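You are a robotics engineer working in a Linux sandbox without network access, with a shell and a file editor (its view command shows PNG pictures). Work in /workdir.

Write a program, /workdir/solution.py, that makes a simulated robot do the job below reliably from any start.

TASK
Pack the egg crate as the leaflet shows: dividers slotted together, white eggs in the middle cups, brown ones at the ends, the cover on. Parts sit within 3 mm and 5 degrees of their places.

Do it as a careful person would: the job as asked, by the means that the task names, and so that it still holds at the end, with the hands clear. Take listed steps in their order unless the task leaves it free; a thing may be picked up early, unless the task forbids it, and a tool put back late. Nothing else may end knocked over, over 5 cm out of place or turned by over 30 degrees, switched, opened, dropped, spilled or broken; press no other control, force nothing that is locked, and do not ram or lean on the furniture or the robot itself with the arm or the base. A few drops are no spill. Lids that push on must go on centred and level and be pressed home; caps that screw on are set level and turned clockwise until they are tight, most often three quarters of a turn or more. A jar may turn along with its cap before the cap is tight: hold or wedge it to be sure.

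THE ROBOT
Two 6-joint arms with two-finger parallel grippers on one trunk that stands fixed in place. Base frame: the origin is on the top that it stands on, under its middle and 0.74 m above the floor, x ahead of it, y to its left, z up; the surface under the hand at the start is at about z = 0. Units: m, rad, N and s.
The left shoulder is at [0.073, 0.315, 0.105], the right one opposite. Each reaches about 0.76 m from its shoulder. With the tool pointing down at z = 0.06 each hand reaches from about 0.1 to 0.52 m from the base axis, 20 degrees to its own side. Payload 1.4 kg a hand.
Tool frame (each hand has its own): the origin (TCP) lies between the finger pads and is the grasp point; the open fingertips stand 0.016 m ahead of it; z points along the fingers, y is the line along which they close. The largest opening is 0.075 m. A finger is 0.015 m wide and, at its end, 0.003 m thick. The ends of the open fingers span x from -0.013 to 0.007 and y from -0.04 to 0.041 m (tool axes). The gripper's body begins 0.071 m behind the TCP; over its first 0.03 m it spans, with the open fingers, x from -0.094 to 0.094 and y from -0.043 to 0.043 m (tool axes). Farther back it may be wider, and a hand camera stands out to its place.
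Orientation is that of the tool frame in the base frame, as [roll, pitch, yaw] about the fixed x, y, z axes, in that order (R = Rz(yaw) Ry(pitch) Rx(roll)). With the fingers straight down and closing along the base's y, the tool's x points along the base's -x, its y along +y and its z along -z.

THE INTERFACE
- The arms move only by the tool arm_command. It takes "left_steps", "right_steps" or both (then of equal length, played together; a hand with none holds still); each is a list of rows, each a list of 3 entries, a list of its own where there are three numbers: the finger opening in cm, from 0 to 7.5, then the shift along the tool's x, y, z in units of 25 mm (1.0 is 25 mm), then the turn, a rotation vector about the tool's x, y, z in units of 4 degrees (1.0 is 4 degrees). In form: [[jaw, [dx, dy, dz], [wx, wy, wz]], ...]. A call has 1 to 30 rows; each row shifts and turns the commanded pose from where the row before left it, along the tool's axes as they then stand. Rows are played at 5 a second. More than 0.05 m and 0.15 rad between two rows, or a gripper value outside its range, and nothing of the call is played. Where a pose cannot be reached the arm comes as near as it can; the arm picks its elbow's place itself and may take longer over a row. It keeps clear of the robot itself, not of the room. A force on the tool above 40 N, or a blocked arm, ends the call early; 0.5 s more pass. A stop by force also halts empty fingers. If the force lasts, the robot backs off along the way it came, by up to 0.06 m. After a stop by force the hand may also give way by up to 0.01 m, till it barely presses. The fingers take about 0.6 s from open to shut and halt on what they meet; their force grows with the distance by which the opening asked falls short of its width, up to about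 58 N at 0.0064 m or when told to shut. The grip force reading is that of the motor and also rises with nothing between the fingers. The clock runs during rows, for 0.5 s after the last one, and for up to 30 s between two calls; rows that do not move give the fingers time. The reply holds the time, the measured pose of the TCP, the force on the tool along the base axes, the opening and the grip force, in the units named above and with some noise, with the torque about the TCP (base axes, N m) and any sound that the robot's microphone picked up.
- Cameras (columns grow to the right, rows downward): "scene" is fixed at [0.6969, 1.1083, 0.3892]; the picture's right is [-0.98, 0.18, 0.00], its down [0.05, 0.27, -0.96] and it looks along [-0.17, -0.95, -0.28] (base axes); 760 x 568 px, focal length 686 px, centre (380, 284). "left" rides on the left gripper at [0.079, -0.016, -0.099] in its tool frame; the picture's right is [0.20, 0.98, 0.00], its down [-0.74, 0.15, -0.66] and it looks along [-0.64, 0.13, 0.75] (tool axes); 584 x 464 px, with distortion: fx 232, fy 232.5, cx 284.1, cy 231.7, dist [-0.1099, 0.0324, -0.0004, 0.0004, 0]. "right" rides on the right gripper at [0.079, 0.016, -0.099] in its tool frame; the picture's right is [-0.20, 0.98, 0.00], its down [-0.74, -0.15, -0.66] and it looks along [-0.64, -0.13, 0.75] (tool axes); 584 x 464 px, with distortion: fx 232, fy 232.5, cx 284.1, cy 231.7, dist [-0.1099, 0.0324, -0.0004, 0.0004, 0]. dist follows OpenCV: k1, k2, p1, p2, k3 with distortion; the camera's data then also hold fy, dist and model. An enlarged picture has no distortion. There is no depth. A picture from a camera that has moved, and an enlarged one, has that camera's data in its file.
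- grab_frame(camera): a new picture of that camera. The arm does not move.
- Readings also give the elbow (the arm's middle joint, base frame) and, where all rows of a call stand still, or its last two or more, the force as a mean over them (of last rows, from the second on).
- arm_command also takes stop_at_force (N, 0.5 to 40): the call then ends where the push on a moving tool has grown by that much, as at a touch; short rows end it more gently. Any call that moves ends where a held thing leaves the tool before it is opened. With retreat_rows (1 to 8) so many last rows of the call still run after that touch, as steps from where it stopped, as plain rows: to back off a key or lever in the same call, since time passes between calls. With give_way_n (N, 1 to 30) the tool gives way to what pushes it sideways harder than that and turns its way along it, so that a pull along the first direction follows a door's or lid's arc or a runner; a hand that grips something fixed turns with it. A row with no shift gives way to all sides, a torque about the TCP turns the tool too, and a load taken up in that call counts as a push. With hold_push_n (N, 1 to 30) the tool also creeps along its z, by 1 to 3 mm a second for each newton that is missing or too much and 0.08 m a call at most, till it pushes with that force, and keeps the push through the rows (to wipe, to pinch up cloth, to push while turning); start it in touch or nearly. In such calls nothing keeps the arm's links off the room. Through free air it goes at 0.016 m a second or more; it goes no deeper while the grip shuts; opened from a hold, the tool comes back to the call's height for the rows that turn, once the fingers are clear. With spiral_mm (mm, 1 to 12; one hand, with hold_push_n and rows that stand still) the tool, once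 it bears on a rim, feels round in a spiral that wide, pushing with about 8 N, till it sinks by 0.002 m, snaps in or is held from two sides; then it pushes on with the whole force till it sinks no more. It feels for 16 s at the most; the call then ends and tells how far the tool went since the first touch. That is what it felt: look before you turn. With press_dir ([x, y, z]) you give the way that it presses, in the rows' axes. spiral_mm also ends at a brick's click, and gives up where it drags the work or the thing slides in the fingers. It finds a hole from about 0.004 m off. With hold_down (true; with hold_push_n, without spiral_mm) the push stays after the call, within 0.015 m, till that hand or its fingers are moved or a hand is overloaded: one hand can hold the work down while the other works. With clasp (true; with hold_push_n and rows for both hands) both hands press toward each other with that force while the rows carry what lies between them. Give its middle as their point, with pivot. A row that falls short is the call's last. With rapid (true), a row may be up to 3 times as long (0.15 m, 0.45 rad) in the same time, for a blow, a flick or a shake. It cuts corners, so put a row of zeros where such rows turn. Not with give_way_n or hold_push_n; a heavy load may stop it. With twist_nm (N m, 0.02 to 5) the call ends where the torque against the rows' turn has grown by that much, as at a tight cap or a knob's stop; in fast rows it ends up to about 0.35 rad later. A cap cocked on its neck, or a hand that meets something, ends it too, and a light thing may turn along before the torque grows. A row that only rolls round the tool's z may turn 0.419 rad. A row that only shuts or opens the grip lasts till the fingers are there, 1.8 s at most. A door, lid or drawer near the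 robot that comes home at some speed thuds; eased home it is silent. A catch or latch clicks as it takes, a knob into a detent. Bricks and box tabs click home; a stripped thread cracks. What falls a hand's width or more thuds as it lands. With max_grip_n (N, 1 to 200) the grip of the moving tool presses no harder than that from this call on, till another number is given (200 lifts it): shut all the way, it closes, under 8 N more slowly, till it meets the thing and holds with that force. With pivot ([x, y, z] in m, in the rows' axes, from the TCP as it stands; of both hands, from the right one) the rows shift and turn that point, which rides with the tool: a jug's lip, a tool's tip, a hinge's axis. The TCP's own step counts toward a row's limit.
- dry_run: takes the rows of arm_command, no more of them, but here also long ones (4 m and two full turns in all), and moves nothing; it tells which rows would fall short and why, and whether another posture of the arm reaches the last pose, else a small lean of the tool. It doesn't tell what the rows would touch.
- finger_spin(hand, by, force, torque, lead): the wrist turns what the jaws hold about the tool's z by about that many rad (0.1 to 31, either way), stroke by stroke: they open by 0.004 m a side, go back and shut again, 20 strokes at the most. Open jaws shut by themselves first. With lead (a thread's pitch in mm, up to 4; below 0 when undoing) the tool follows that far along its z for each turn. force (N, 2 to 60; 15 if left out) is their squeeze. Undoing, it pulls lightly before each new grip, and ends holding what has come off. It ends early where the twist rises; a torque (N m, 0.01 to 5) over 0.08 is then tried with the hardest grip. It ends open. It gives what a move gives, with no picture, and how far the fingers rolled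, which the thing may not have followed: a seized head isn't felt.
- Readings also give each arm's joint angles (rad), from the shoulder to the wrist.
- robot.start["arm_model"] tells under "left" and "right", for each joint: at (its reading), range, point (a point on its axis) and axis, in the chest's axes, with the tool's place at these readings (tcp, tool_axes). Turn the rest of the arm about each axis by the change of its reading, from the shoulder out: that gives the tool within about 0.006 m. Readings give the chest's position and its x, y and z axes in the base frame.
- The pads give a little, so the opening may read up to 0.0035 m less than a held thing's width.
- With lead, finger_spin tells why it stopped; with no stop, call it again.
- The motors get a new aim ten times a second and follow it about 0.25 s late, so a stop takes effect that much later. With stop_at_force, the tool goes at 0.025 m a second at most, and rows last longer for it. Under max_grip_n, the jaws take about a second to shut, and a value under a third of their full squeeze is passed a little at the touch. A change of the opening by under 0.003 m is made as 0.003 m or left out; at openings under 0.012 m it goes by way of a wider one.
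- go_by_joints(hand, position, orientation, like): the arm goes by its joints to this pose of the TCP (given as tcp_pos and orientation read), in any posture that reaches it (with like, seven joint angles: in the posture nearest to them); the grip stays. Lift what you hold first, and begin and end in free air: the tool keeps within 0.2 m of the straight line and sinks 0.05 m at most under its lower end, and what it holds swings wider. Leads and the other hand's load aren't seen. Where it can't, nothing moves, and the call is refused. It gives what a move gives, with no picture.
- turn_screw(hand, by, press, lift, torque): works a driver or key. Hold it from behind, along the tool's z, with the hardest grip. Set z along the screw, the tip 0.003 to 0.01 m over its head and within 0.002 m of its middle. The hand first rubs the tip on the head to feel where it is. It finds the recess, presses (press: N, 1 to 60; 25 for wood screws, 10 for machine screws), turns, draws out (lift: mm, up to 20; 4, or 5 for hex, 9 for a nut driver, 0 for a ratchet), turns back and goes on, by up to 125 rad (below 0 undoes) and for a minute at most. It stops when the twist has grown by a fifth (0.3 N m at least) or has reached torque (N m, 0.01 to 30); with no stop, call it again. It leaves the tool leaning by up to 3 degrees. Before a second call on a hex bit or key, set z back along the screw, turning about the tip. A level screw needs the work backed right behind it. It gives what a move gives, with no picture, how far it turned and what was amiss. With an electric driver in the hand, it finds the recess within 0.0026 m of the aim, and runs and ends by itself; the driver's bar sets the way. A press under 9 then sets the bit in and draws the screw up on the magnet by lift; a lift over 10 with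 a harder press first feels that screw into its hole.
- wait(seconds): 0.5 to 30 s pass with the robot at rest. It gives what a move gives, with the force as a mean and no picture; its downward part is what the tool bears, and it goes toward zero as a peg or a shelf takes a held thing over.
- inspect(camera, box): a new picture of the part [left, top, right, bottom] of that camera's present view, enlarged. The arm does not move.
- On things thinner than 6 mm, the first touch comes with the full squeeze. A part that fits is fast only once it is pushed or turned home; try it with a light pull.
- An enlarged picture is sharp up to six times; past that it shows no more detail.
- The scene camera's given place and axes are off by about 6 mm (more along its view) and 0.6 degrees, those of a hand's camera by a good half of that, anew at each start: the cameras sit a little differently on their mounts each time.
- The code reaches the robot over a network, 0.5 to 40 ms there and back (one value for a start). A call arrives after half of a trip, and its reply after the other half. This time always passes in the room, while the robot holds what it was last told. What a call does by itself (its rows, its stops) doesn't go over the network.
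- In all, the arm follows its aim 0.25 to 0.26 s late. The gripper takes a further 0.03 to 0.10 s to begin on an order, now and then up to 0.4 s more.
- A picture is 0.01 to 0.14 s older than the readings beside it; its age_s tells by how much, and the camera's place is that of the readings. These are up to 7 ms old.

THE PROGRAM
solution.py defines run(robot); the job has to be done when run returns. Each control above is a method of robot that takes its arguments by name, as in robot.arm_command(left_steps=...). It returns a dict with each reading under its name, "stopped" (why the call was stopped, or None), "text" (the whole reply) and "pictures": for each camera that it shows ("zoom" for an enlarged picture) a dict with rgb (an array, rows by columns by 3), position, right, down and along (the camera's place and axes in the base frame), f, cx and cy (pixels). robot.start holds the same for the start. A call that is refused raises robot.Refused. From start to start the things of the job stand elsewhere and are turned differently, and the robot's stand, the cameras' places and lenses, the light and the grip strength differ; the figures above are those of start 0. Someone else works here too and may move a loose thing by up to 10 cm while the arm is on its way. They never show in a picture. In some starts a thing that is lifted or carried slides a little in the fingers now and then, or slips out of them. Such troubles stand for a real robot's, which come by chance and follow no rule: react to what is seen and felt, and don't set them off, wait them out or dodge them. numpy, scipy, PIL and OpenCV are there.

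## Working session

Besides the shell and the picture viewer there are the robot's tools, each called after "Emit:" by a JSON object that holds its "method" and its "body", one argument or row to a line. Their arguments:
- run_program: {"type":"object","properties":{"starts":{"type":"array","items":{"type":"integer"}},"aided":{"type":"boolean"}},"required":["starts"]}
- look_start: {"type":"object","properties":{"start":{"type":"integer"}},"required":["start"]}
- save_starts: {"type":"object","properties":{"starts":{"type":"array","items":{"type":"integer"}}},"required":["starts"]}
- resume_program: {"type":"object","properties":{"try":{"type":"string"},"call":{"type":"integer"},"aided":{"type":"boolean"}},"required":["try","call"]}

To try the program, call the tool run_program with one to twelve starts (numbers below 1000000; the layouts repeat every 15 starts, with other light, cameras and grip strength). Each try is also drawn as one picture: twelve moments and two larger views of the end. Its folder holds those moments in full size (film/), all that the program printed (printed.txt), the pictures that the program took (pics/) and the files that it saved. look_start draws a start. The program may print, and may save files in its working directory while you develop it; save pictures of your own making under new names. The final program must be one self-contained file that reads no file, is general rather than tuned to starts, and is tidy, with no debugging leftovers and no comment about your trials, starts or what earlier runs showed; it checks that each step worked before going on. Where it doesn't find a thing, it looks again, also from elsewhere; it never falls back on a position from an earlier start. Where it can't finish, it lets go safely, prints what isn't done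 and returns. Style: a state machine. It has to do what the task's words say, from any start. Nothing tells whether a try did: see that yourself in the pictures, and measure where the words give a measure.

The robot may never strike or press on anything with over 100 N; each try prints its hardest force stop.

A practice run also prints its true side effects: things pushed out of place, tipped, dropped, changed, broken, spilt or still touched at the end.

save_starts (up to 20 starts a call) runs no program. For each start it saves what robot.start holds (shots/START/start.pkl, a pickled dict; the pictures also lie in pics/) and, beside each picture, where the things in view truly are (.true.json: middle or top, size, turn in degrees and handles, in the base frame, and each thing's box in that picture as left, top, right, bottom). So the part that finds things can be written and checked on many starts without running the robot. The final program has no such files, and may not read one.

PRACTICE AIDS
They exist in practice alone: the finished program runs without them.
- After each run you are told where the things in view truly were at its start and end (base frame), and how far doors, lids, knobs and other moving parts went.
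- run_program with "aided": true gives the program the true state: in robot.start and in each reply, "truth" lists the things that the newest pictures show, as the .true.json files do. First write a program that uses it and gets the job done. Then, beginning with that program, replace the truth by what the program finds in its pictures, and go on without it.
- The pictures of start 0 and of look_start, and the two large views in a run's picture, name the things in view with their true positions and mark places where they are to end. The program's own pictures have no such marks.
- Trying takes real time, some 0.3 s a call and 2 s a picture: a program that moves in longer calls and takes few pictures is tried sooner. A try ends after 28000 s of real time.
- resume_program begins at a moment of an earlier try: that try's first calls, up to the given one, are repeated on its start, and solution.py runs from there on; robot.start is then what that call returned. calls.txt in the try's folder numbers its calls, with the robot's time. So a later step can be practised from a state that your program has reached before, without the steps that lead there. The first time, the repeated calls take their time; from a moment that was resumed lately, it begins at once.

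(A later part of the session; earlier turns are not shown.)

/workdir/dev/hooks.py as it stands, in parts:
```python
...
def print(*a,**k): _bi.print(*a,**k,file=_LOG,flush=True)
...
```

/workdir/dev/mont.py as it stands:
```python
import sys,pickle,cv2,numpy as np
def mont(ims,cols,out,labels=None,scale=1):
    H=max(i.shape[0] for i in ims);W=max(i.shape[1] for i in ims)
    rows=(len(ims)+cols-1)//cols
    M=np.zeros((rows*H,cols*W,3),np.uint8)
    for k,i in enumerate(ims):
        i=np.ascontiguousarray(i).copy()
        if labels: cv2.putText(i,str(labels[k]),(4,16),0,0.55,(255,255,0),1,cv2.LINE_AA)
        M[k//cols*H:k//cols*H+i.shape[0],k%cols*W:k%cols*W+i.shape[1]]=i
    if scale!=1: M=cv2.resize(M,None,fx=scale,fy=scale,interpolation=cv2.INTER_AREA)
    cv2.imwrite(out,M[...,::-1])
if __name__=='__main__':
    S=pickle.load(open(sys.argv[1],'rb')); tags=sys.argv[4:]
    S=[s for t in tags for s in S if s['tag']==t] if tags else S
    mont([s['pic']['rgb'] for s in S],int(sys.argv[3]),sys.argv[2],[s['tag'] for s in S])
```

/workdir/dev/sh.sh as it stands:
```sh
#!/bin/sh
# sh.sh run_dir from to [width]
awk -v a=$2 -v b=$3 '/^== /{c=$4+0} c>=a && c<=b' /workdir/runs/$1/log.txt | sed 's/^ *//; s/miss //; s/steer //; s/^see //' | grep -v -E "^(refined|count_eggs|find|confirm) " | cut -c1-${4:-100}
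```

Emit:
{"method": "run_program", "body": {
  "starts": [49,51,52,53,54,55,56,57,58,59],
  "aided": true
}}

```text
start 49: the program ran to its end; ended at 466 s after 368 calls; force stops 0; side effects: none; picture: runs/055_start49/film.png
truly, at the start (base frame, m): egg crate middle [0.391, 0.246, 0.014], turned -112.0 degrees; long divider middle [0.583, 0.435, 0.019], turned -135.0 degrees; short divider middle [0.52, 0.499, 0.019], turned -135.0 degrees; short divider middle [0.552, 0.467, 0.019], turned -135.0 degrees; brown hen egg middle [0.211, 0.015, 0.038], turned -135.0 degrees; white hen egg middle [0.267, 0.07, 0.038], turned -135.0 degrees; brown hen egg middle [0.156, -0.04, 0.038], turned -135.0 degrees; brown hen egg middle [0.211, 0.125, 0.038], turned -135.0 degrees; white hen egg middle [0.101, 0.015, 0.038], turned -135.0 degrees; brown hen egg middle [0.156, 0.07, 0.038], turned -135.0 degrees; crate cover middle [0.747, 0.358, 0.047], turned -147.0 degrees; leaflet middle [0.499, -0.087, 0.133], turned -138.0 degrees
truly, at the end (base frame, m): egg crate middle [0.391, 0.246, 0.014], turned -112.0 degrees; long divider middle [0.391, 0.246, 0.024], turned -112.0 degrees; short divider middle [0.402, 0.273, 0.024], turned 158.0 degrees; short divider middle [0.379, 0.218, 0.024], turned 158.0 degrees; brown hen egg middle [0.441, 0.29, 0.041], turned -52.0 degrees; white hen egg middle [0.363, 0.257, 0.041], turned -66.0 degrees; brown hen egg middle [0.396, 0.179, 0.041], turned -36.0 degrees; brown hen egg middle [0.341, 0.201, 0.041], turned -59.0 degrees; white hen egg middle [0.418, 0.234, 0.041], turned 36.0 degrees; brown hen egg middle [0.385, 0.312, 0.041], turned -126.0 degrees; crate cover middle [0.39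, 0.245, 0.058], turned -112.0 degrees; leaflet middle [0.499, -0.087, 0.133], turned -138.0 degrees
setbacks 1 reseats 0 open [] calls 368 cpu 80

start 51: the program ran to its end; ended at 554 s after 412 calls; force stops 0; side effects: none; picture: runs/055_start51/film.png
truly, at the start (base frame, m): egg crate middle [0.451, 0.149, 0.014], turned 54.0 degrees; long divider middle [0.583, 0.435, 0.019], turned -135.0 degrees; short divider middle [0.52, 0.499, 0.019], turned -135.0 degrees; short divider middle [0.552, 0.467, 0.019], turned -135.0 degrees; brown hen egg middle [0.211, 0.015, 0.038], turned -135.0 degrees; white hen egg middle [0.267, 0.07, 0.038], turned -135.0 degrees; brown hen egg middle [0.156, -0.04, 0.038], turned -135.0 degrees; brown hen egg middle [0.264, 0.327, 0.028], turned 132.0 degrees; white hen egg middle [0.101, 0.015, 0.038], turned -135.0 degrees; brown hen egg middle [0.156, 0.07, 0.038], turned -135.0 degrees; crate cover middle [0.735, 0.329, 0.047], turned -61.0 degrees; leaflet middle [0.507, -0.114, 0.133], turned -133.0 degrees
truly, at the end (base frame, m): egg crate middle [0.451, 0.149, 0.014], turned 54.0 degrees; short divider middle [0.468, 0.173, 0.024], turned 144.0 degrees; short divider middle [0.433, 0.125, 0.024], turned 144.0 degrees; brown hen egg middle [0.511, 0.179, 0.041], turned -67.0 degrees; white hen egg middle [0.427, 0.167, 0.041], turned -81.0 degrees; brown hen egg middle [0.44, 0.083, 0.041], turned -51.0 degrees; brown hen egg middle [0.391, 0.118, 0.041], turned 132.0 degrees; white hen egg middle [0.475, 0.131, 0.041], turned 23.0 degrees; brown hen egg middle [0.462, 0.215, 0.041], turned -140.0 degrees; crate cover middle [0.45, 0.149, 0.058], turned 54.0 degrees; leaflet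 middle [0.507, -0.114, 0.133], turned -133.0 degrees
setbacks 2 reseats 0 open [] calls 412 cpu 103

start 52: the program ran to its end; ended at 474 s after 368 calls; force stops 0; side effects: none; picture: runs/055_start52/film.png
truly, at the start (base frame, m): egg crate middle [0.435, 0.182, 0.014], turned 41.0 degrees; long divider middle [0.583, 0.364, 0.019], turned -135.0 degrees; short divider middle [0.52, 0.428, 0.019], turned -135.0 degrees; short divider middle [0.552, 0.396, 0.019], turned -135.0 degrees; brown hen egg middle [0.211, -0.056, 0.038], turned -135.0 degrees; white hen egg middle [0.267, -0.001, 0.038], turned -135.0 degrees; brown hen egg middle [0.156, -0.111, 0.038], turned -135.0 degrees; brown hen egg middle [0.211, 0.054, 0.038], turned -135.0 degrees; white hen egg middle [0.101, -0.056, 0.038], turned -135.0 degrees; brown hen egg middle [0.156, -0.001, 0.038], turned -135.0 degrees; crate cover middle [0.774, 0.342, 0.047], turned 122.0 degrees; leaflet middle [0.524, -0.142, 0.133], turned -131.0 degrees
truly, at the end (base frame, m): egg crate middle [0.435, 0.182, 0.014], turned 41.0 degrees; long divider middle [0.435, 0.181, 0.024], turned -139.0 degrees; short divider middle [0.458, 0.201, 0.024], turned 131.0 degrees; short divider middle [0.412, 0.162, 0.024], turned 131.0 degrees; brown hen egg middle [0.41, 0.12, 0.041], turned -81.0 degrees; white hen egg middle [0.455, 0.159, 0.041], turned -94.0 degrees; brown hen egg middle [0.5, 0.199, 0.041], turned -64.0 degrees; brown hen egg middle [0.371, 0.165, 0.041], turned -82.0 degrees; white hen egg middle [0.416, 0.205, 0.041], turned -63.0 degrees; brown hen egg middle [0.461, 0.244, 0.041], turned -82.0 degrees; crate cover middle [0.434, 0.182, 0.058], turned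 -139.0 degrees; leaflet middle [0.524, -0.142, 0.133], turned -131.0 degrees
setbacks 0 reseats 0 open [] calls 368 cpu 82

start 53: the program ran to its end; ended at 1352 s after 812 calls; force stops 0; side effects: none; picture: runs/055_start53/film.png
truly, at the start (base frame, m): egg crate middle [0.277, 0.104, 0.014], turned 13.0 degrees; long divider middle [0.305, 0.32, 0.019], turned -90.0 degrees; short divider middle [0.215, 0.32, 0.019], turned -90.0 degrees; short divider middle [0.26, 0.32, 0.019], turned -90.0 degrees; brown hen egg middle [0.499, -0.245, 0.022], turned 99.0 degrees; white hen egg middle [0.339, -0.162, 0.038], turned -90.0 degrees; brown hen egg middle [0.251, -0.388, 0.021], turned -91.0 degrees; brown hen egg middle [0.261, -0.162, 0.038], turned -90.0 degrees; white hen egg middle [0.261, -0.318, 0.038], turned -90.0 degrees; brown hen egg middle [0.261, -0.24, 0.038], turned -90.0 degrees; crate cover middle [0.465, 0.387, 0.047], turned 133.0 degrees; leaflet middle [0.618, -0.171, 0.133], turned -93.0 degrees
truly, at the end (base frame, m): egg crate middle [0.277, 0.104, 0.014], turned 13.0 degrees; long divider middle [0.277, 0.103, 0.024], turned -167.0 degrees; short divider middle [0.306, 0.111, 0.024], turned 103.0 degrees; short divider middle [0.248, 0.097, 0.024], turned 103.0 degrees; brown hen egg middle [0.499, -0.245, 0.022], turned 99.0 degrees; white hen egg middle [0.284, 0.075, 0.041], turned -62.0 degrees; brown hen egg middle [0.342, 0.088, 0.041], turned 32.0 degrees; brown hen egg middle [0.212, 0.119, 0.041], turned -97.0 degrees; white hen egg middle [0.27, 0.133, 0.041], turned 0.0 degrees; brown hen egg middle [0.226, 0.061, 0.041], turned -46.0 degrees; crate cover middle [0.465, 0.387,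 0.047], turned 133.0 degrees
setbacks 6 reseats 0 open ['brown', 'cover'] calls 812 cpu 320

start 54: the program ran to its end; ended at 755 s after 546 calls; force stops 0; side effects: none; picture: runs/055_start54/film.png
truly, at the start (base frame, m): egg crate middle [0.428, 0.185, 0.014], turned -59.0 degrees; long divider middle [0.583, 0.364, 0.019], turned -135.0 degrees; short divider middle [0.52, 0.428, 0.019], turned -135.0 degrees; short divider middle [0.552, 0.396, 0.019], turned -135.0 degrees; brown hen egg middle [0.211, -0.056, 0.038], turned -135.0 degrees; white hen egg middle [0.267, -0.001, 0.038], turned -135.0 degrees; brown hen egg middle [0.156, -0.111, 0.038], turned -135.0 degrees; brown hen egg middle [0.332, 0.161, 0.023], turned -90.0 degrees; white hen egg middle [0.101, -0.056, 0.038], turned -135.0 degrees; brown hen egg middle [0.156, -0.001, 0.038], turned -135.0 degrees; crate cover middle [0.734, 0.197, 0.047], turned 47.0 degrees; leaflet middle [0.527, -0.087, 0.133], turned -136.0 degrees
truly, at the end (base frame, m): egg crate middle [0.428, 0.185, 0.014], turned -59.0 degrees; long divider middle [0.428, 0.185, 0.024], turned 121.0 degrees; short divider middle [0.444, 0.16, 0.024], turned -149.0 degrees; short divider middle [0.413, 0.211, 0.024], turned -149.0 degrees; brown hen egg middle [0.422, 0.252, 0.041], turned -89.0 degrees; white hen egg middle [0.453, 0.201, 0.041], turned -89.0 degrees; brown hen egg middle [0.434, 0.119, 0.041], turned -73.0 degrees; brown hen egg middle [0.485, 0.15, 0.041], turned 126.0 degrees; white hen egg middle [0.402, 0.17, 0.041], turned -73.0 degrees; brown hen egg middle [0.371, 0.221, 0.041], turned -73.0 degrees; crate cover middle [0.427, 0.185, 0.058], turned -59.0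 degrees; leaflet middle [0.527, -0.087, 0.133], turned -136.0 degrees
setbacks 2 reseats 1 open [] calls 546 cpu 155

start 55: the program ran to its end; ended at 674 s after 488 calls; force stops 0; side effects: none; picture: runs/055_start55/film.png
truly, at the start (base frame, m): egg crate middle [0.49, 0.213, 0.014], turned 150.0 degrees; long divider middle [0.619, 0.4, 0.019], turned -135.0 degrees; short divider middle [0.555, 0.463, 0.019], turned -135.0 degrees; short divider middle [0.587, 0.431, 0.019], turned -135.0 degrees; brown hen egg middle [0.247, -0.021, 0.038], turned -135.0 degrees; white hen egg middle [0.302, 0.035, 0.038], turned -135.0 degrees; brown hen egg middle [0.195, -0.168, 0.021], turned -12.0 degrees; brown hen egg middle [0.247, 0.09, 0.038], turned -135.0 degrees; white hen egg middle [0.136, -0.021, 0.038], turned -135.0 degrees; brown hen egg middle [0.192, 0.035, 0.038], turned -135.0 degrees; crate cover middle [0.819, 0.236, 0.047], turned -84.0 degrees; leaflet middle [0.495, -0.159, 0.133], turned -143.0 degrees
truly, at the end (base frame, m): egg crate middle [0.49, 0.213, 0.014], turned 150.0 degrees; long divider middle [0.49, 0.213, 0.024], turned 150.0 degrees; short divider middle [0.516, 0.198, 0.024], turned -120.0 degrees; short divider middle [0.464, 0.228, 0.024], turned -120.0 degrees; brown hen egg middle [0.453, 0.269, 0.041], turned -61.0 degrees; white hen egg middle [0.475, 0.187, 0.041], turned -88.0 degrees; brown hen egg middle [0.557, 0.209, 0.041], turned 125.0 degrees; brown hen egg middle [0.423, 0.217, 0.041], turned -75.0 degrees; white hen egg middle [0.505, 0.239, 0.041], turned -45.0 degrees; brown hen egg middle [0.527, 0.156, 0.041], turned -65.0 degrees; crate cover middle [0.488, 0.212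, 0.058], turned 150.0 degrees
setbacks 4 reseats 0 open [] calls 488 cpu 125

start 56: the program ran to its end; ended at 513 s after 394 calls; force stops 0; side effects: none; picture: runs/055_start56/film.png
truly, at the start (base frame, m): egg crate middle [0.334, 0.289, 0.014], turned -134.0 degrees; long divider middle [0.513, 0.506, 0.019], turned -135.0 degrees; short divider middle [0.449, 0.569, 0.019], turned -135.0 degrees; short divider middle [0.481, 0.537, 0.019], turned -135.0 degrees; brown hen egg middle [0.141, 0.086, 0.038], turned -135.0 degrees; white hen egg middle [0.196, 0.141, 0.038], turned -135.0 degrees; brown hen egg middle [0.086, 0.03, 0.038], turned -135.0 degrees; brown hen egg middle [0.141, 0.196, 0.038], turned -135.0 degrees; white hen egg middle [0.03, 0.086, 0.038], turned -135.0 degrees; brown hen egg middle [0.086, 0.141, 0.038], turned -135.0 degrees; crate cover middle [0.635, 0.395, 0.047], turned -13.0 degrees; leaflet middle [0.372, -0.007, 0.133], turned -141.0 degrees
truly, at the end (base frame, m): egg crate middle [0.334, 0.289, 0.014], turned -134.0 degrees; long divider middle [0.334, 0.289, 0.024], turned -134.0 degrees; short divider middle [0.354, 0.31, 0.024], turned 136.0 degrees; short divider middle [0.312, 0.267, 0.024], turned 136.0 degrees; brown hen egg middle [0.313, 0.225, 0.041], turned -58.0 degrees; white hen egg middle [0.355, 0.268, 0.041], turned -89.0 degrees; brown hen egg middle [0.397, 0.311, 0.041], turned 15.0 degrees; brown hen egg middle [0.354, 0.353, 0.041], turned -33.0 degrees; white hen egg middle [0.312, 0.31, 0.041], turned 6.0 degrees; brown hen egg middle [0.271, 0.267, 0.041], turned -89.0 degrees; crate cover middle [0.336, 0.289, 0.058], turned 46.0 degrees; leaflet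 middle [0.372, -0.007, 0.133], turned -141.0 degrees
setbacks 0 reseats 2 open [] calls 394 cpu 93

start 57: the program ran to its end; ended at 1615 s after 1001 calls; force stops 0; side effects: none; picture: runs/055_start57/film.png
truly, at the start (base frame, m): egg crate middle [0.487, 0.18, 0.014], turned 22.0 degrees; long divider middle [0.583, 0.435, 0.019], turned -135.0 degrees; short divider middle [0.52, 0.499, 0.019], turned -135.0 degrees; short divider middle [0.552, 0.467, 0.019], turned -135.0 degrees; brown hen egg middle [0.211, 0.015, 0.038], turned -135.0 degrees; white hen egg middle [0.267, 0.07, 0.038], turned -135.0 degrees; brown hen egg middle [0.116, -0.125, 0.028], turned -101.0 degrees; brown hen egg middle [0.211, 0.125, 0.038], turned -135.0 degrees; white hen egg middle [0.101, 0.015, 0.038], turned -135.0 degrees; brown hen egg middle [0.156, 0.07, 0.038], turned -135.0 degrees; crate cover middle [0.719, 0.362, 0.047], turned 87.0 degrees; leaflet middle [0.558, -0.073, 0.133], turned -134.0 degrees
truly, at the end (base frame, m): egg crate middle [0.486, 0.18, 0.014], turned 22.0 degrees; long divider middle [0.487, 0.18, 0.024], turned -158.0 degrees; short divider middle [0.514, 0.191, 0.024], turned 112.0 degrees; short divider middle [0.459, 0.169, 0.024], turned 112.0 degrees; brown hen egg middle [0.553, 0.175, 0.041], turned -99.0 degrees; white hen egg middle [0.498, 0.152, 0.041], turned -113.0 degrees; brown hen egg middle [0.42, 0.185, 0.041], turned -99.0 degrees; brown hen egg middle [0.442, 0.13, 0.041], turned -113.0 degrees; white hen egg middle [0.475, 0.208, 0.041], turned -9.0 degrees; brown hen egg middle [0.531, 0.231, 0.041], turned -80.0 degrees; crate cover middle [0.404, 0.334, 0.06], turned 45.0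 degrees; leaflet middle [0.558, -0.073, 0.133], turned -134.0 degrees
.py", line 2329, in search
    for view in self.scout.views(self.arm):
                ~~~~~~~~~~~~~~~~^^^^^^^^^^
  File "solution.py", line 1938, in views
    yield world.picture(arm.camera)
          ~~~~~~~~~~~~~^^^^^^^^^^^^
  File "solution.py", line 1282, in picture
    return camera.took(View(self.robot.grab_frame(camera=camera.name)["pictures"][camera.name]))
                            ~~~~~~~~~~~~~~~~~~~~~^^^^^^^^^^^^^^^^^^^^
  File "solution.py", line 2469, in f
    if s.n>CAP[0]: raise RuntimeError('call cap')
                   ^^^^^^^^^^^^^^^^^^^^^^^^^^^^^^
RuntimeError: call cap

setbacks 6 reseats 2 open ['cover'] calls 1001 cpu 533

start 58: the program ran to its end; ended at 460 s after 349 calls; force stops 0; side effects: none; picture: runs/055_start58/film.png
truly, at the start (base frame, m): egg crate middle [0.329, 0.21, 0.014], turned 101.0 degrees; long divider middle [0.583, 0.364, 0.019], turned -135.0 degrees; short divider middle [0.52, 0.428, 0.019], turned -135.0 degrees; short divider middle [0.552, 0.396, 0.019], turned -135.0 degrees; brown hen egg middle [0.211, -0.056, 0.038], turned -135.0 degrees; white hen egg middle [0.267, -0.001, 0.038], turned -135.0 degrees; brown hen egg middle [0.253, -0.202, 0.028], turned -48.0 degrees; brown hen egg middle [0.211, 0.054, 0.038], turned -135.0 degrees; white hen egg middle [0.101, -0.056, 0.038], turned -135.0 degrees; brown hen egg middle [0.156, -0.001, 0.038], turned -135.0 degrees; crate cover middle [0.724, 0.17, 0.047], turned -125.0 degrees; leaflet middle [0.522, -0.124, 0.133], turned -135.0 degrees
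truly, at the end (base frame, m): egg crate middle [0.329, 0.21, 0.014], turned 101.0 degrees; long divider middle [0.329, 0.21, 0.024], turned 101.0 degrees; short divider middle [0.334, 0.18, 0.024], turned -169.0 degrees; short divider middle [0.323, 0.239, 0.024], turned -169.0 degrees; brown hen egg middle [0.37, 0.157, 0.041], turned -94.0 degrees; white hen egg middle [0.299, 0.204, 0.041], turned -110.0 degrees; brown hen egg middle [0.311, 0.145, 0.041], turned 4.0 degrees; brown hen egg middle [0.288, 0.263, 0.041], turned -110.0 degrees; white hen egg middle [0.358, 0.216, 0.041], turned -79.0 degrees; brown hen egg middle [0.347, 0.275, 0.041], turned -92.0 degrees; crate cover middle [0.328, 0.209, 0.058], turned 101.0 degrees; leaflet middle [0.522, -0.124, 0.133], turned -135.0 degrees
setbacks 0 reseats 0 open [] calls 349 cpu 74

start 59: the program ran to its end; ended at 640 s after 460 calls; force stops 0; side effects: none; picture: runs/055_start59/film.png
truly, at the start (base frame, m): egg crate middle [0.357, 0.267, 0.014], turned -80.0 degrees; long divider middle [0.583, 0.435, 0.019], turned -135.0 degrees; short divider middle [0.52, 0.499, 0.019], turned -135.0 degrees; short divider middle [0.552, 0.467, 0.019], turned -135.0 degrees; brown hen egg middle [0.211, 0.015, 0.038], turned -135.0 degrees; white hen egg middle [0.267, 0.07, 0.038], turned -135.0 degrees; brown hen egg middle [-0.001, -0.133, 0.021], turned -124.0 degrees; brown hen egg middle [0.243, 0.188, 0.021], turned 21.0 degrees; white hen egg middle [0.101, 0.015, 0.038], turned -135.0 degrees; brown hen egg middle [0.156, 0.07, 0.038], turned -135.0 degrees; crate cover middle [0.752, 0.213, 0.047], turned 165.0 degrees; leaflet middle [0.48, -0.094, 0.133], turned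 -134.0 degrees
truly, at the end (base frame, m): egg crate middle [0.358, 0.267, 0.014], turned -80.0 degrees; long divider middle [0.358, 0.267, 0.024], turned 100.0 degrees; short divider middle [0.364, 0.237, 0.024], turned -170.0 degrees; short divider middle [0.352, 0.296, 0.024], turned -170.0 degrees; brown hen egg middle [0.377, 0.331, 0.041], turned -110.0 degrees; white hen egg middle [0.388, 0.272, 0.041], turned -124.0 degrees; brown hen egg middle [0.318, 0.321, 0.041], turned 111.0 degrees; brown hen egg middle [0.339, 0.203, 0.041], turned -23.0 degrees; white hen egg middle [0.328, 0.262, 0.041], turned -4.0 degrees; brown hen egg middle [0.398, 0.213, 0.041], turned -94.0 degrees; crate cover middle [0.358, 0.267, 0.058], turned 100.0 degrees; leaflet middle [0.48, -0.094, 0.133], turned -134.0 degrees
setbacks 1 reseats 1 open [] calls 460 cpu 129
```

```bash
cd /workdir; python3 dev/sum.py 55 | sed -E 's/L:(white|brown)\/[0-9]+ /e /g; s/<[0-9] pecks> //g' | cut -c1-700
```

```text
#### 055_start49
[[] leaf 4/0.8 cove 4/0.8 crat 1/0.4 long 3/0.4 b2 w2 b3 b3 w4 b4] L:long/25 L:short/15 L:short/15 
  *91 the short one doesn't go in.* e e e e e e INSP l0/0.3 s0/0.1 s0/0.1 b1/1.8 w1/1.8 b2/1.5 b1/1.3 w1/1.7 b1/1.4 L:cover/65(HANDLE_FROM_AFAR 736,359,0->spot 370,540) L:cover/10(HANDLE 371,540,0->cover 377,244) J:cover 
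  *366 The crate is packed.*
#### 055_start51
[[] leaf 13/-0.0 cove 13/0.3 crat 13/-0.3 long 13/-0.1 b12 w13 b12 w12 b12 b17(tilt 1/0 h-137)] L:long/20 <12 pecks> L:short/15 L:short/15 EXAM(b,,None,0/0.9) L:brown/1(SHELL 251,328,29->brown 377,118) e e e e e INSP l0/0.1 s0/0.1 s0/0.2 b1/1.2 w1/2.5 b0/0.7 w1/0.2 b1/1.7 b1/1.0 L:cover/40(END 721,330,0->spot 340,390) 
  *338 things have moved.* L:cover/40(END 721,268,-0->spot 340,390) L:cover/10(HANDLE 341,390,0->cover 435,150) 
  *390 the crate one isn't where it was.* 
  *410 The crate is packed.*
#### 055_start52
[[] leaf 5/-1.3 cove 3/-0.9 crat 0/-0.3 long 2/-0.3 b1 b2 w2 w1 b1 b1] L:long/25 L:short/15 J:short L:short/15 <14 pecks> e e e J:brown e e e INSP l0/0.1 s0/0.2 s0/0.1 b2/3.1 b2/1.5 w1/0.9 w1/1.9 b1/1.1 b2/2.6 L:cover/50(END 775,342,-0->spot 340,420) L:cover/10(HANDLE 341,420,-0->cover 431,179) J:cover 
  *366 The crate is packed.*
#### 055_start53
[['brown'] leaf 10/0.0 cove 9/0.0 crat 8/0.1 long 9/-0.3 b6 b7 w7 w6 b2(tilt 84/84 h-42)] L:long/0 L:short/10 L:short/0 EXAM(b,,None,84/86.0) R:brown/6(SHELL 256,-390,21->egg 344,-320) R:white/10 R:white/20 R:brown/10 e J:brown J:brown 
  *344 things have moved.* R:brown/7 
  *392 no brown one can be brought to its place.* SEARCH@393 [['brown']] 
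  *496 no brown one can be brought to its place.* SEARCH@496 [['brown']] 
  *601 no brown one can be brought to its place.* SEARCH@601 [['brown']] 
  *706 no brown one can be brought to its place.* SEARCH@706 [['brown']] 
  *810 no brown one can be brought to its place.* 
  *810 Not done: brown, cover not in place.*
#### 055_start54
[['brown'] leaf 10/-0.8 cove 12/-0.8 crat 11/-0.1 long 14/-0.7 b9 w8 w9 b9 b8] L:long/30 
  *112 the grip on the long one failed.* L:long/40 L:short/20 L:short/20 e e e e e 
  *373 no brown one can be brought to its place.* SEARCH@374 [[]] EXAM(b,,None,112/112.2) L:brown/32(SHELL 343,159,24->egg 165,-3) e 
  *439 The brown one doesn't sit well.* INSP l0/0.1 s0/0.4 s0/0.1 b0/0.9 w0/0.9 w0/0.9 b1/1.5 b0/0.8 b2/4.2 L:brown/23(SHELL_TIGHTLY 495,145,40->brown 495,145) INSP l0/0.2 s0/0.3 s0/0.1 b1/1.2 w0/0.8 w0/0.9 b1/1.4 b0/0.4 b1/2.0 L:cover/50(END 744,190,0->spot 310,480) L:cover/20(HANDLE 310,480,0->cover 438,182) 
  *544 The crate is packed.*
#### 055_start55
[[] leaf 4/0.1 cove 5/0.1 crat 5/-0.2 long 5/0.1 b5 w4 b5 b5 w4 b6(tilt 85/84 h-88)] L:long/35 L:short/25 L:short/25 EXAM(b,,None,84/81.0) R:brown/31(SHELL 218,-184,21->brown 418,218) J:brown 
  *134 the right arm finds no free way.* R:brown/35(SHELL 199,-170,21->egg 194,-78) e e e e 
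  *257 the left arm stopped: stopped in row 7 (left hand): the held thing lef* SEARCH@271 [[]] EXAM(b,board,egg,8/11.0) e e e INSP l0/0.1 s0/0.2 s0/0.1 b2/2.1 w1/0.4 b0/0.4 w0/0.8 b3/2.9 b1/0.4 DRAG@374 L:cover/50(END 762,249,0->spot 340,420) 
  *399 the left arm stopped: stopped in row 7 (left hand): the held thing lef* SEARCH@412 [[]] L:cover/50(END 753,249,0->spot 340,420) L:cover/20(HANDLE 340,420,-0->cover 491,216) J:cover 
  *453 things have moved.* L:cover/15(HANDLE 389,450,-0->cover 491,216) J:cover 
  *486 The crate is packed.*
#### 055_start56
[[] leaf 6/-1.1 cove 2/-0.7 crat 3/-0.5 long 3/-0.4 w4 b4 b4 b4 w4 b5] L:long/15 <11 pecks> L:short/15 L:short/15 e e e e e e 
  *289 The brown one doesn't sit well.* INSP l0/0.3 s0/0.2 s0/0.3 w2/1.9 b2/2.7 b4/4.1 b1/1.1 w0/0.8 b1/1.5 L:brown/9(SHELL 351,353,41->brown 350,353) 
  *321 The brown one doesn't sit well.* INSP l0/0.3 s0/0.2 s0/0.3 w2/1.8 b2/2.3 b3/3.7 b1/1.1 w0/0.1 b1/1.9 L:brown/7(SHELL 350,352,41->brown 351,353) INSP l0/0.4 s0/0.2 s0/0.3 w2/1.8 b2/2.4 b1/1.7 b1/0.9 w0/0.1 b1/1.9 L:cover/35(HANDLE 633,394,-0->cover 330,289) 
  *392 The crate is packed.*
#### 055_start57
[[] leaf 7/0.1 cove 6/-0.3 crat 7/-0.1 long 6/-0.2 b6 b6 w7 w7 b6 b10(tilt 70/0 h-83)] L:long/25 <13 pecks> L:short/20 L:short/15 EXAM(b,,None,0/0.6) L:brown/10(SHELL 111,-122,29->brown 412,184) e e e e e 
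  *310 The white one doesn't sit well.* INSP l0/0.2 s0/0.0 s0/0.0 b1/0.9 b2/2.5 w0/0.6 w5/4.9 b0/3.2 b1/1.4 L:white/13(SHELL_TIGHTLY 490,153,41->white 491,152) 
  *342 The brown one doesn't sit well.* INSP l0/0.3 s0/0.1 s0/0.1 b1/0.8 b2/2.8 w0/0.5 w0/0.5 b0/3.5 b1/1.4 L:brown/23(SHELL_TIGHTLY 546,175,41->brown 546,174) INSP l0/0.3 s0/0.1 s0/0.1 b1/1.3 b1/2.2 w0/0.7 w0/0.2 b0/2.6 b1/1.5 L:cover/50(END 712,361,-0->spot 340,390) 
  *388 the left arm stopped: stopped in row 7 (left hand): the held thing lef* SEARCH@400 [[]] L:cover/50(END 706,360,0->spot 340,390) J:cover L:cover/20(HANDLE 340,390,0->cover 480,179) 
  *452 the left arm stopped: stopped in row 7 (left hand): the held thing lef* SEARCH@454 [['cover', 'crate']] 
  *586 the crate isn't found.* SEARCH@586 [['cover', 'crate']] 
  *716 the crate isn't found.* SEARCH@716 [['cover', 'crate']] 
  *847 the crate isn't found.* SEARCH@847 [['cover', 'crate']] 
  *975 the crate isn't found.* SEARCH@975 
  *975 if s.n>CAP[0]: raise RuntimeError('call cap')* 
  *975 RuntimeError: call cap*
#### 055_start58
[[] leaf 17/-0.3 cove 13/0.2 crat 13/-0.2 long 13/-0.1 b13 w14 b14 b14 w14 b13(tilt 1/0 h-161)] L:long/25 L:short/15 L:short/15 EXAM(b,,None,0/0.6) R:brown/20(SHELL 247,-205,29->brown 305,145) e e e e e INSP l0/0.3 s0/0.0 s0/0.2 b0/0.2 w0/0.2 b2/2.4 b0/0.6 w0/0.5 b0/0.4 L:cover/45(END 719,167,-0->spot 340,480) J:cover L:cover/10(HANDLE 341,480,-0->cover 323,209) 
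  *347 The crate is packed.*
#### 055_start59
[[] leaf 2/-0.5 cove 5/0.4 crat 4/0.6 long 5/0.2 b3 w3 w4 b3 b6(tilt 81/84 h111) b3(tilt 95/75 h52)] L:long/25 L:short/20 <10 pecks> L:short/15 EXAM(b,,None,84/84.2) EXAM(b,,None,75/75.0) L:brown/44(SHELL 243,192,21->brown 336,204) L:brown/25(SHELL -3,-134,21->brown 314,323) 
  *208 The brown one doesn't sit well.* L:brown/5(SHELL 314,324,41->brown 314,323) e e e e INSP l0/0.1 s0/0.0 s0/0.0 b1/1.9 w0/0.9 w1/1.0 b1/0.9 b1/1.4 b1/1.1 L:cover/65(HANDLE_FROM_AFAR 749,217,0->spot 340,540) 
  *388 the left arm stopped: stopped in row 7 (left hand): the held thing lef* SEARCH@390 [[]] L:cover/55(HANDLE_FROM_AFAR 709,269,0->spot 340,540) L:cover/10(HANDLE 341,541,0->cover 353,268) J:cover 
  *458 The crate is packed.*
```

```bash
cd /workdir && ls runs/055_start57/film runs/055_start53/film | tr '\n' ' '; sh dev/sh.sh 055_start57 440 454 120 | head -50
```

```text
runs/055_start53/film: 00_0s.png 01_45s.png 02_94s.png 03_158s.png 04_228s.png 05_354s.png 06_491s.png 07_715s.png 08_810s.png 09_966s.png 10_1140s.png 11_1352s.png  runs/055_start57/film: 00_0s.png 01_47s.png 02_96s.png 03_174s.png 04_288s.png 05_445s.png 06_601s.png 07_744s.png 08_895s.png 09_1144s.png 10_1395s.png 11_1615s.png == choose call 440 cpu 116
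PLAN left cover at [340.01 390.01   0.09] BY_HANDLE cost 0.94 tilt 20 -> cover [479.76 179.49  10.63]
== take call 440 cpu 116
v127 left left: s0.87 n135 (-0.0 0.1 0.0 | 0.01 0.04 -0.00)
v127 left cover: s0.71 n367 (0.7 -0.4 -0.6 | 0.14 0.60 0.50)
v128 left cover: s0.63 n314 (-0.6 -0.5 0.1 | 0.35 0.04 -0.03)
grip (0, 200) -> 15.5 58.0
v129 left cover: s0.79 n367 (1.1 0.4 0.6 | -0.14 -0.47 -0.14)
cover TRUE d[-6.48  0.63  0.19] tilt 1 (est 0.4)
== put call 452 cpu 118
Setback: the left arm stopped: stopped in row 7 (left hand): the held thing left the tool; the commanded pose is now the
== recover call 454 cpu 118
== choose call 454 cpu 118
== search call 454 cpu 118
v130 left left: s0.79 n55 (0.0 0.0 0.5 | -0.02 0.02 -0.00)
v130 left rack: s0.39 n111 (1.6 0.6 1.7 | 0.17 -0.25 -0.06)
v130 left rack wide: s0.39 n111 (1.2 -0.2 2.6 | -0.04 -0.02 0.12)
v130 left board: s0.00 n0 (0.0 0.0 -0.1 | 0.01 -0.01 0.00)
v130 left crate: s0.90 n128 (-1.5 0.8 3.8 | -0.05 -0.03 -0.16)
v130 left leaflet: s0.00 n0 (0.0 0.1 -0.1 | 0.02 -0.02 -0.02)
v132 scene rack: s0.95 n280 (-0.1 -0.3 0.2 | -0.04 -0.00 -0.00)
v132 scene board: s0.75 n315 (-0.1 -0.3 0.5 | 0.05 0.03 -0.00)
v132 scene crate: s0.39 n168 (-0.2 -0.2 0.0 | -0.02 -0.00 -0.07)
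v132 scene crate wide: s0.39 n164 (-0.4 -0.3 -0.1 | -0.05 0.07 -0.14)
v132 scene leaflet: s0.97 n197 (-0.1 0.0 0.0 | 0.12 0.02 0.11)
v137 left left: s0.61 n43 (0.0 -0.0 0.4 | 0.05 0.03 0.02)
v137 left rack: s0.26 n81 (0.2 -0.9 -0.3 | -0.12 -0.06 -0.10)
v137 left rack wide: s0.35 n103 (-3.4 -3.3 4.9 | -4.84 -2.04 -3.64)
v137 left board: s0.97 n233 (-0.7 0.1 2.1 | -0.04 -0.14 -0.15)
v137 left leaflet: s0.92 n191 (1.4 -1.5 -1.2 | 0.13 -0.08 -0.06)
v141 left left: s0.71 n50 (0.1 0.0 0.3 | -0.05 0.03 -0.04)
v141 left rack: s0.00 n0 (-0.7 0.7 0.5 | -0.01 -0.03 0.09)
v141 left board: s0.98 n460 (-0.3 0.2 -0.1 | 0.15 -0.05 -0.01)
v141 left leaflet: s0.99 n180 (0.3 -1.7 -1.5 | -0.03 0.25 -0.42)
v144 right right: s0.87 n118 (1.6 3.2 -2.3 | -0.43 0.20 -0.08)
v144 right rack: s0.41 n24 (-42.5 38.8 21.7 | 2.10 0.49 3.39)
v144 right rack wide: s0.50 n24 (-43.3 36.5 24.7 | 1.99 -0.36 4.85)
v144 right board: s0.94 n434 (-8.8 4.6 -1.0 | 0.36 0.80 3.11)
v144 right leaflet: s0.93 n82 (0.2 3.5 1.5 | -0.33 -0.16 0.09)
v146 left left: s0.73 n51 (0.0 0.0 0.5 | -0.01 0.01 -0.01)
v146 left rack: s0.37 n120 (0.2 2.0 1.1 | 0.07 -0.13 0.15)
v146 left rack wide: s0.37 n120 (-1.5 1.0 2.7 | -0.91 -0.05 -0.35)
v146 left board: s0.00 n0 (0.1 0.1 -0.1 | 0.02 -0.01 0.00)
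v146 left crate: s0.29 n73 (0.6 2.5 1.4 | -0.14 -0.09 0.13)
v146 left crate wide: s0.28 n71 (0.1 2.5 1.8 | -0.31 -0.01 0.06)
v146 left leaflet: s0.00 n0 (-1.0 -0.3 0.2 | -0.09 0.09 -0.06)
v149 right right: s0.86 n118 (-0.1 -0.1 -0.4 | -0.16 0.49 -0.01)
v149 right rack: s0.00 n0 (-1.7 0.9 1.4 | 0.04 -0.06 0.11)
v149 right board: s0.50 n23 (2.4 1.7 2.4 | 0.35 -0.27 -0.07)
v149 right board wide: s0.98 n44 (-2.2 -9.6 2.2 | -6.04 -6.09 0.23)
```

```bash
cd /workdir && cat src/10_survey.py src/12_scout.py
```

```text
# ---------------------------------------------------------------- the survey

BALL = EggShape(BROWN, 24 * MM, 24 * MM, 0.0)
PERCHES = mm(*itertools.product(range(-114, 115, 6), range(-72, 73, 6), [37]))
PUSHED, MISREAD = resting(12 * MM, 6 * DEG), spread(8 * MM, 2 * DEG)
# How a divider may stand in or on its slot, along its own axes.
ASKEW = spread(mm(4, 0.7, 5), np.array([3, 4, 0.7]) * DEG)
# The share of its edges that must show for a thing to count as found.
PROOF = {"leaflet": 0.7, "cover": 0.55, "crate": 0.6, "board": 0.5, "rack": 0.55}


def along_ray(view, point, share):
    """Doubt about a point's distance from the camera."""
    ray = np.r_[point - view.eye, 0, 0, 0] * share
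    return np.outer(ray, ray)


def in_sight(eye, point, bodies):
    return cast_all(bodies, eye, unit(point - eye)[None])[0][0] > np.linalg.norm(point - eye)


class Stance:
    """A guess at how an egg rests, with the support that the views so far give it. On the table it stands
    or lies; `perched` on the board or the crate it may point any way."""

    def __init__(self, T, perched, doubt=spread(4 * MM, 14 * DEG), support=0.0):
        self.T, self.perched, self.doubt, self.support = T, perched, doubt, support

    @staticmethod
    def all_at(point, perched):
        tilts = ((0, 1), (35, 6), (70, 8), (105, 8), (140, 6), (175, 1)) if perched else ((0, 1), (84, 8))
        return [Stance(pose(turn(Z * 2 * math.pi * k / count) @ turn(Y * tilt * DEG), point), perched)
                for tilt, count in tilts for k in range(count)]

    @property
    def merit(self):
        tilt = angle(self.T[:3, 2], Z)
        if self.perched:
            return self.support - 0.03 * tilt - 0.25 * max(0, tilt - 100 * DEG)
        return self.support - 0.5 * max(0, min(tilt, abs(tilt - 90 * DEG) - 15 * DEG))

    def refined(self, view, shape, others, stray=2 * MM):
        """The guess after this view; on the table, set down along the line of sight."""
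        doubt = self.doubt + spread([stray, stray, 2 * MM], 2 * DEG) + along_ray(view, self.T[:3, 3], 0.03)
        fit = search_pose(view, Body(shape, self.T), doubt, others)
        if fit.info is None:
            return self
        axis, point = fit.T[:3, 2], fit.T[:3, 3]
        R = turn(Z * math.atan2(axis[1], axis[0])) @ turn(Y * angle(axis, Z))
        if not self.perched:
            point = view.on_level(view.project(point), -shape.support(-R[2:])[0] @ R[2])
        shift, doubt = mm(4, 4, 4 if self.perched else 1), np.linalg.inv(np.linalg.inv(doubt) + fit.info / 9)
        return Stance(pose(R, point), self.perched, block_diag(np.diag(shift ** 2), doubt[3:, 3:]), self.support + fit.support)


class Survey:
    """Finds the things in whatever views it is given. `strays` are eggs that have been seen from one side only."""

    def __init__(self, world):
        self.world, self.strays = world, set()

    def missing(self):
        world = self.world
        names = [thing.name for thing in world.things if not thing.found and thing.name not in EGGS]
        return names + [kind for kind, count in EGG_COUNT.items() for _ in range(count - len(world.named(kind)))]

    def eggs_missing(self):
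        return any(name in EGGS for name in self.missing())

    def take_in(self, view):
        world = self.world
        if view.camera is not world.scene and view.camera.arm.load is None:
            world.observe(view, view.camera.arm)
        for thing in reversed(world.large):
            if thing.known and thing.holder is Table:
                self.follow(view, thing)
        tones = Tones(view, world.occluders(view))
        for thing in world.large:
            if not thing.found and self.find(tones, thing):
                view.T = view.camera.T
                tones = Tones(view, world.occluders(view))
        if world.board.known and world.named("egg"):
            self.count_eggs(tones)
        for holder in (world.crate, world.rack):
            if holder.known and set(DIVIDERS) & set(self.missing()):
                self.count_dividers(view.camera, holder)
        view.T = view.camera.T
        if self.eggs_missing() and not world.named("egg"):
            self.find_perched(view)
        if len(world.named(*EGGS)) < sum(EGG_COUNT.values()):
            self.find_strays(Tones(view, world.occluders(view)))
        if not self.eggs_missing():
            world.things = [thing for thing in world.things if thing.name != "egg"]

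    # ---- the large things

    def follow(self, view, thing, dim=False):
        """Keeps up with a large thing, and tells whether it shows. A loose one counts as missing once it is
        seen not to be there. Less of it has to show where it is `dim`, in the shadow of the hand."""
        world, least = self.world, PROOF[thing.name] - (0.3 if dim else 0.1)
        if thing in (world.board, world.rack):
            return world.observe(view, thing, least, None if dim or view.camera is world.scene else MISREAD)
        seen = world.observe(view, thing, least, PUSHED)
        if seen is False:
            seen = thing.found = self.confirm(view.camera, thing, thing.T, world.chart.doubt(thing, view.camera) + PUSHED)
        return seen

    def find(self, tones, thing):
        world, view = self.world, tones.view
        shape, others = world.whole(thing), world.occluders(view)
        two_sided = thing is world.leaflet or thing is not world.board and world.contents(thing)
        azimuths = tuple((np.arange(30 if two_sided else 15) + 0.5) * 12 * DEG)
        fits = []
        for _, T in likely_poses(tones, shape, self.level(thing), azimuths, 15 * MM, 0.3)[:4]:
            if thing is world.crate and two_sided and T[:3, 0] @ thing.T[:3, 0] < 0:
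                T = T @ flat(0, 0, math.pi)
            doubt = spread(mm(10, 10, 3), np.array([1.5, 1.5, 6]) * DEG) + along_ray(view, T[:3, 3], 0.05)
            fits.append(search_pose(view, Body(shape, T), doubt, others))
            if fits[-1].support > 0.8 and thing is not world.rack:
                break
        fits = [fit for fit in fits if fit.support > PROOF[thing.name] - 0.15 and fit.count > 100]
        for fit in sorted(fits, key=lambda fit: -fit.support)[:2]:
            doubt = spread(2 * MM, 1.5 * DEG) + along_ray(view, fit.T[:3, 3], 0.02)
            if self.confirm(view.camera, thing, fit.T, doubt):
                return True
        return False

    def level(self, thing):
        return CRATE_FEET if thing is self.world.crate else 0.0

    def confirm(self, camera, thing, T, doubt):
        """Looks for a large thing about pose T in an enlarged view, and enters it if it is there."""
        world = self.world
        body = Body(world.whole(thing), T)
        view = world.picture(camera, body)
        others = world.occluders(view, thing, *world.contents(thing))
        fit = search_pose(view, body, doubt, others)
        if thing is world.rack:
            flipped = search_pose(view, Body(body.shape, T @ flat(0, 0, math.pi)), doubt, others)
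            fit = max(fit, flipped, key=lambda fit: fit.support)
        else:
            fit = world.fit_alone(view, thing, fit.T, doubt, others)
        if fit.support < PROOF[thing.name] or fit.count < 100 or angle(fit.T[:3, 2], Z) > 8 * DEG:
            return False
        thing.put(Table, flat(*fit.T[:2, 3], yaw_of(fit.T), self.level(thing)), resting(0.1, 20 * DEG))
        world.accept(view, thing, fit)
        return True

    def count_dividers(self, camera, holder):
        """Looks for lost dividers in the free slots of the crate or the rack."""
        world = self.world
        view = world.picture(camera, Body(world.whole(holder), holder.T), 60 * MM)
        for slot in world.slots + world.goals if world.observe(view, holder, 0.4) else ():
            lost = [thing for thing in world.things if thing.name == slot.kind in DIVIDERS and not thing.found]
            if lost and slot.holder is holder and not world.occupant(slot):
                fit = search_pose(view, Body(lost[0].shape, slot.T), turned(ASKEW, slot.T), world.occluders(view))
                if fit.support > 0.55 and fit.count > 80:
                    lost[0].put(holder, inv(holder.T) @ fit.T, spread(1.5 * MM, 1 * DEG), slot)

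    # ---- the eggs

    def colour_of(self, view, point, table):
        """Tells a white egg from a brown one by the colour about its middle."""
        spots = point + np.cross(unit(point - view.eye), DRAWS[:40, :3]) * 5 * MM + Z * 6 * MM
        colours = sample(view.smooth(1.0), view.project(spots)[None])[0] - table
        return "brown" if np.median(colours[:, 1:].sum(1)) > 0.68 else "white"

    def count_eggs(self, tones):
        """Settles what is in those cups of the board that show well."""
        world, board = self.world, self.world.board
        cups = [stand_in.place for stand_in in world.named("egg")]
        if not any(tones.view.inside(tones.view.project(cup.T[:3, 3]), 20) for cup in cups):
            return
        view = world.picture(tones.view.camera, Body(world.whole(board), board.T), 30 * MM)
        if not world.observe(view, board, 0.4):
            return
        for cup in sorted(cups, key=lambda cup: np.linalg.norm(cup.T[:3, 3] - view.eye)):
            stand_in, middle = world.occupant(cup), cup.T[:3, 3]
            others, colour = world.occluders(view, stand_in), self.colour_of(view, middle, tones.table)
            if not view.inside(view.project(middle), 20) or not in_sight(view.eye, middle + Z * 6 * MM, others):
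                continue
            fit = search_pose(view, Body(SHAPES[colour], cup.T), spread(1 * MM, 3 * DEG), others)
            full = fit.support > 0.55 and fit.count > 22 and colour in self.missing()
            if full or fit.support < 0.3 and fit.expected >= 30:
                world.things.remove(stand_in)
            if full:
                world.seat(world.add(colour), cup, cup.offset)

    def find_strays(self, tones):
        taken = []
        for _, T in likely_poses(tones, BALL, 24 * MM, (math.pi,), 6 * MM, 0.45)[:4]:
            point = T[:3, 3]
            kind = self.colour_of(tones.view, point, tones.table)
            if kind in self.missing() and all(np.linalg.norm(point - other) > 40 * MM for other in taken):
                taken.append(point)
                self.confirm_egg(tones.view.camera, kind, point, Table)

    def find_perched(self, view):
        """Looks for lost eggs anywhere on the board and the crate."""
        world = self.world
        for holder, kind in itertools.product((world.board, world.crate), EGG_COUNT):
            if holder.known and kind in self.missing():
                tones = Tones(view, world.occluders(view, world.board, world.crate))
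                points = apply(holder.T, PERCHES)
                discs = points[:, None] + np.cross(unit(points - view.eye)[:, None], unit(DRAWS[:50, :3])) * 19 * MM
                scores = tones.shell(kind, discs).mean(1)
                if scores.max() > 0.4:
                    self.confirm_egg(view.camera, kind, points[scores.argmax()], holder)

    def confirm_egg(self, camera, kind, point, holder):
        """Looks for an egg about a point in an enlarged view, and enters it if it is there."""
        world = self.world
        view = world.picture(camera, Body(BALL, pose(p=point)))
        others = world.occluders(view)
        guesses = [guess.refined(view, SHAPES[kind], others) for guess in Stance.all_at(point, holder is not Table)]
        best = max(guesses, key=lambda guess: guess.merit)
        if best.support > 0.6:
            egg = world.add(kind)
            egg.put(holder, inv(holder.T) @ best.T, turned(best.doubt + spread(mm(5, 5, 0), 3 * DEG), inv(holder.T)))
            self.strays.add(egg)


# ---------------------------------------------------------------- going to look

# Arms and headings (in degrees) from which the table is looked over.
LOOKOUTS = ((0, -15), (0, -65), (1, 60), (0, 35), (1, 5), (1, 110), (1, -50), (0, 85), (0, -110))
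# A point beyond the open fingers that the hand's camera sees well.
BEFORE_THE_HAND = mm(-15, 0, 133)
ELBOW_ROOM = 60 * MM


class Scout:
    """Takes the hands to where they work, or to where their cameras see what is needed."""

    def __init__(self, world, survey):
        self.world, self.survey = world, survey

    def aloft(self, arm, heading, tilt, back=0.45):
        """The tool's pose high over the arm's base, looking toward a heading; None if there is no room for it."""
        posture = np.array([heading, -back, math.pi - tilt - CRANK - 1.42 + back, 1.42, 0, 0])
        tool = arm.true_for(forward_kinematics(posture, arm.side)[0])
        return tool if arm.clearance(tool[None], WIDEST, self.world.standing(arm.load))[0] > 25 * MM else None

    def raise_arm(self, arm, heading=None, tilt=20 * DEG):
        """Brings the hand aloft; tells whether it could."""
        heading = inverse_kinematics(arm.read, arm.side)[0] if heading is None else heading
        tool = self.aloft(arm, heading, tilt if self.world.leaflet.known else max(tilt, 35 * DEG))
        return tool is not None and arm.travel(tool, self.world.obstacles(arm))

    def reach(self, arm, goal):
        """Takes a hand to a pose, the other arm making room if it has to; tells whether there was a way."""
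        world, other = self.world, self.world.other(arm)
        tools = np.array([shifted(goal, Z * height) for height in (ELBOW_ROOM, -ELBOW_ROOM / 2)])

        def room(tool):
            return arm.clearance(tools, WIDEST, other.bodies(ARM_SPACING, tool), arm.load_points(), 2 * ELBOW_ROOM, table=False).min()

        if room(other.T) >= ELBOW_ROOM and arm.travel(goal, world.obstacles(arm)):
            return True
        aside = [self.aloft(other, other.side * heading * DEG, 20 * DEG, back)
                 for heading in range(-30, 136, 15) for back in (0.15, 0.3, 0.45)]
        aside = sorted((tool for tool in aside if tool is not None), key=lambda tool: 0.02 * distance_between(tool, other.T) - room(tool))
        any(other.travel(tool, world.obstacles(other)) for tool in aside[:4])
        return arm.travel(goal, world.obstacles(arm))

    def views(self, first=None):
        """View after view of the table: from where the cameras are, then from the lookouts."""
        world = self.world
        if first is not None:
            yield world.picture(first.camera)
        yield world.picture(world.scene)
        for tilt, (index, heading) in itertools.product((20, 42, 0), LOOKOUTS):
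            arm = world.arms[index]
            if arm.at[2] < 0.2:
                self.raise_arm(arm)
            if self.raise_arm(arm, (heading + tilt - 20) * DEG, tilt * DEG):
                yield world.picture(arm.camera)

    def views_toward(self, thing):
        """Views of the table between a thing and the nearer arm."""
        world = self.world
        arm = min(world.arms, key=lambda arm: np.linalg.norm(thing.at - shoulder(arm.side)))
        toward = thing.at - shoulder(arm.side)
        for aside in (0, 35 * DEG * arm.side):
            if self.raise_arm(arm, math.atan2(toward[1], toward[0]) + aside, 8 * DEG):
                view = world.picture(arm.camera)
                for other in (world.crate, world.rack):
                    world.observe(view, other)
                yield view
        yield world.picture(world.scene)

    def visit(self, thing, middle, count):
        """Takes a hand in turn to so many places from which it sees a thing from different sides."""
        world, options, sides = self.world, [], []
        bodies = world.standing(thing, *world.contents(thing))
        for arm, tilt in itertools.product(world.arms, (25 * DEG, 10 * DEG, 40 * DEG)):
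            yaws = np.arange(24) * 15 * DEG
            tools = np.array([pose(down(yaw, tilt), middle) @ pose(p=-BEFORE_THE_HAND) for yaw in yaws])
            room = np.minimum(slack(arm.joints(tools)), 0.4)
            for k in np.flatnonzero((room > 0.12) & (arm.clearance(tools, WIDEST, [*world.standing(), PARKED[-arm.side]]) > 28 * MM)):
                if in_sight((tools[k] @ arm.camera.mount.value)[:3, 3], middle, bodies):
                    options.append((abs(tilt - 25 * DEG) - room[k] + 0.3 * (arm.side < 0), yaws[k], arm, tools[k]))
        while options and len(sides) < count:
            def cost(option):
                alike = [math.cos(option[1] - side) ** 2 for side in sides]
                return option[0] + 1.5 * (max(alike) if sides else -abs(math.sin(option[1] - usual)) / 2)

            usual = math.atan2(*np.mean([(math.sin(o[1]), math.cos(o[1])) for o in options], axis=0))
            _, yaw, arm, tool = options.pop(int(np.argmin([cost(option) for option in options])))
            arm.jaw = WIDEST
            if self.reach(arm, tool):
                sides.append(yaw)
                yield arm
            else:
                options = [option for option in options if option[2] is not arm or math.cos(option[1] - yaw) < 0.8]

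    def examine(self, egg):
        """Finds out from two sides how an egg rests, and in which cup if in any."""
        world, holder, views = self.world, egg.holder, 0
        guesses = Stance.all_at(egg.at, holder is not Table)
        for arm in self.visit(egg, egg.at, 2):
            if holder is not Table:
                self.survey.follow(world.picture(arm.camera), holder, dim=True)
            view, views = world.picture(arm.camera, Body(BALL, egg.T), 35 * MM), views + 1
            others, stray = world.occluders(view, egg), 9 * MM if holder is Table else 4 * MM
            for guess in guesses:
                guess.T = pose(guess.T[:3, :3], egg.at)
            guesses = [guess.refined(view, egg.shape, others, stray) for guess in guesses]
            best = max(guesses, key=lambda guess: guess.merit)
            egg.put(holder, inv(holder.T) @ best.T, turned(best.doubt + spread(mm(4, 4, 0), 2 * DEG), inv(holder.T)))
            if best.support < 0.45 * views:
                egg.found = False
                raise Setback(f"the {egg.name} egg isn't where it was")
        self.survey.strays.discard(egg)
        for cup in world.cups + world.goals:
            if cup.holder is holder and cup.kind in EGGS and np.linalg.norm((cup.T[:3, 3] - egg.at)[:2]) < 14 * MM:
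                axes = egg.offset[:3, :3]
                egg.put(holder, cup.offset @ leaning(axes), spread(1.5 * MM, 4 * DEG), cup)
```

```bash
cd /workdir && python3 - <<'E'
import sys,cv2; sys.path.insert(0,'dev')
from mont import mont
a=cv2.imread('runs/055_start57/v132.jpg')[...,::-1]; b=cv2.imread('runs/055_start57/v141.jpg')[...,::-1]
c=cv2.imread('runs/055_start57/v146.jpg')[...,::-1]; d=cv2.imread('runs/055_start53/film/11_1352s.png')[...,::-1]
print(d.shape)
mont([cv2.resize(x,(584,436),interpolation=cv2.INTER_AREA) for x in (a,b,c,d)],2,'v/a.png',[132,141,146,53],1.0)
E
```

```text
(400, 640, 3)
```

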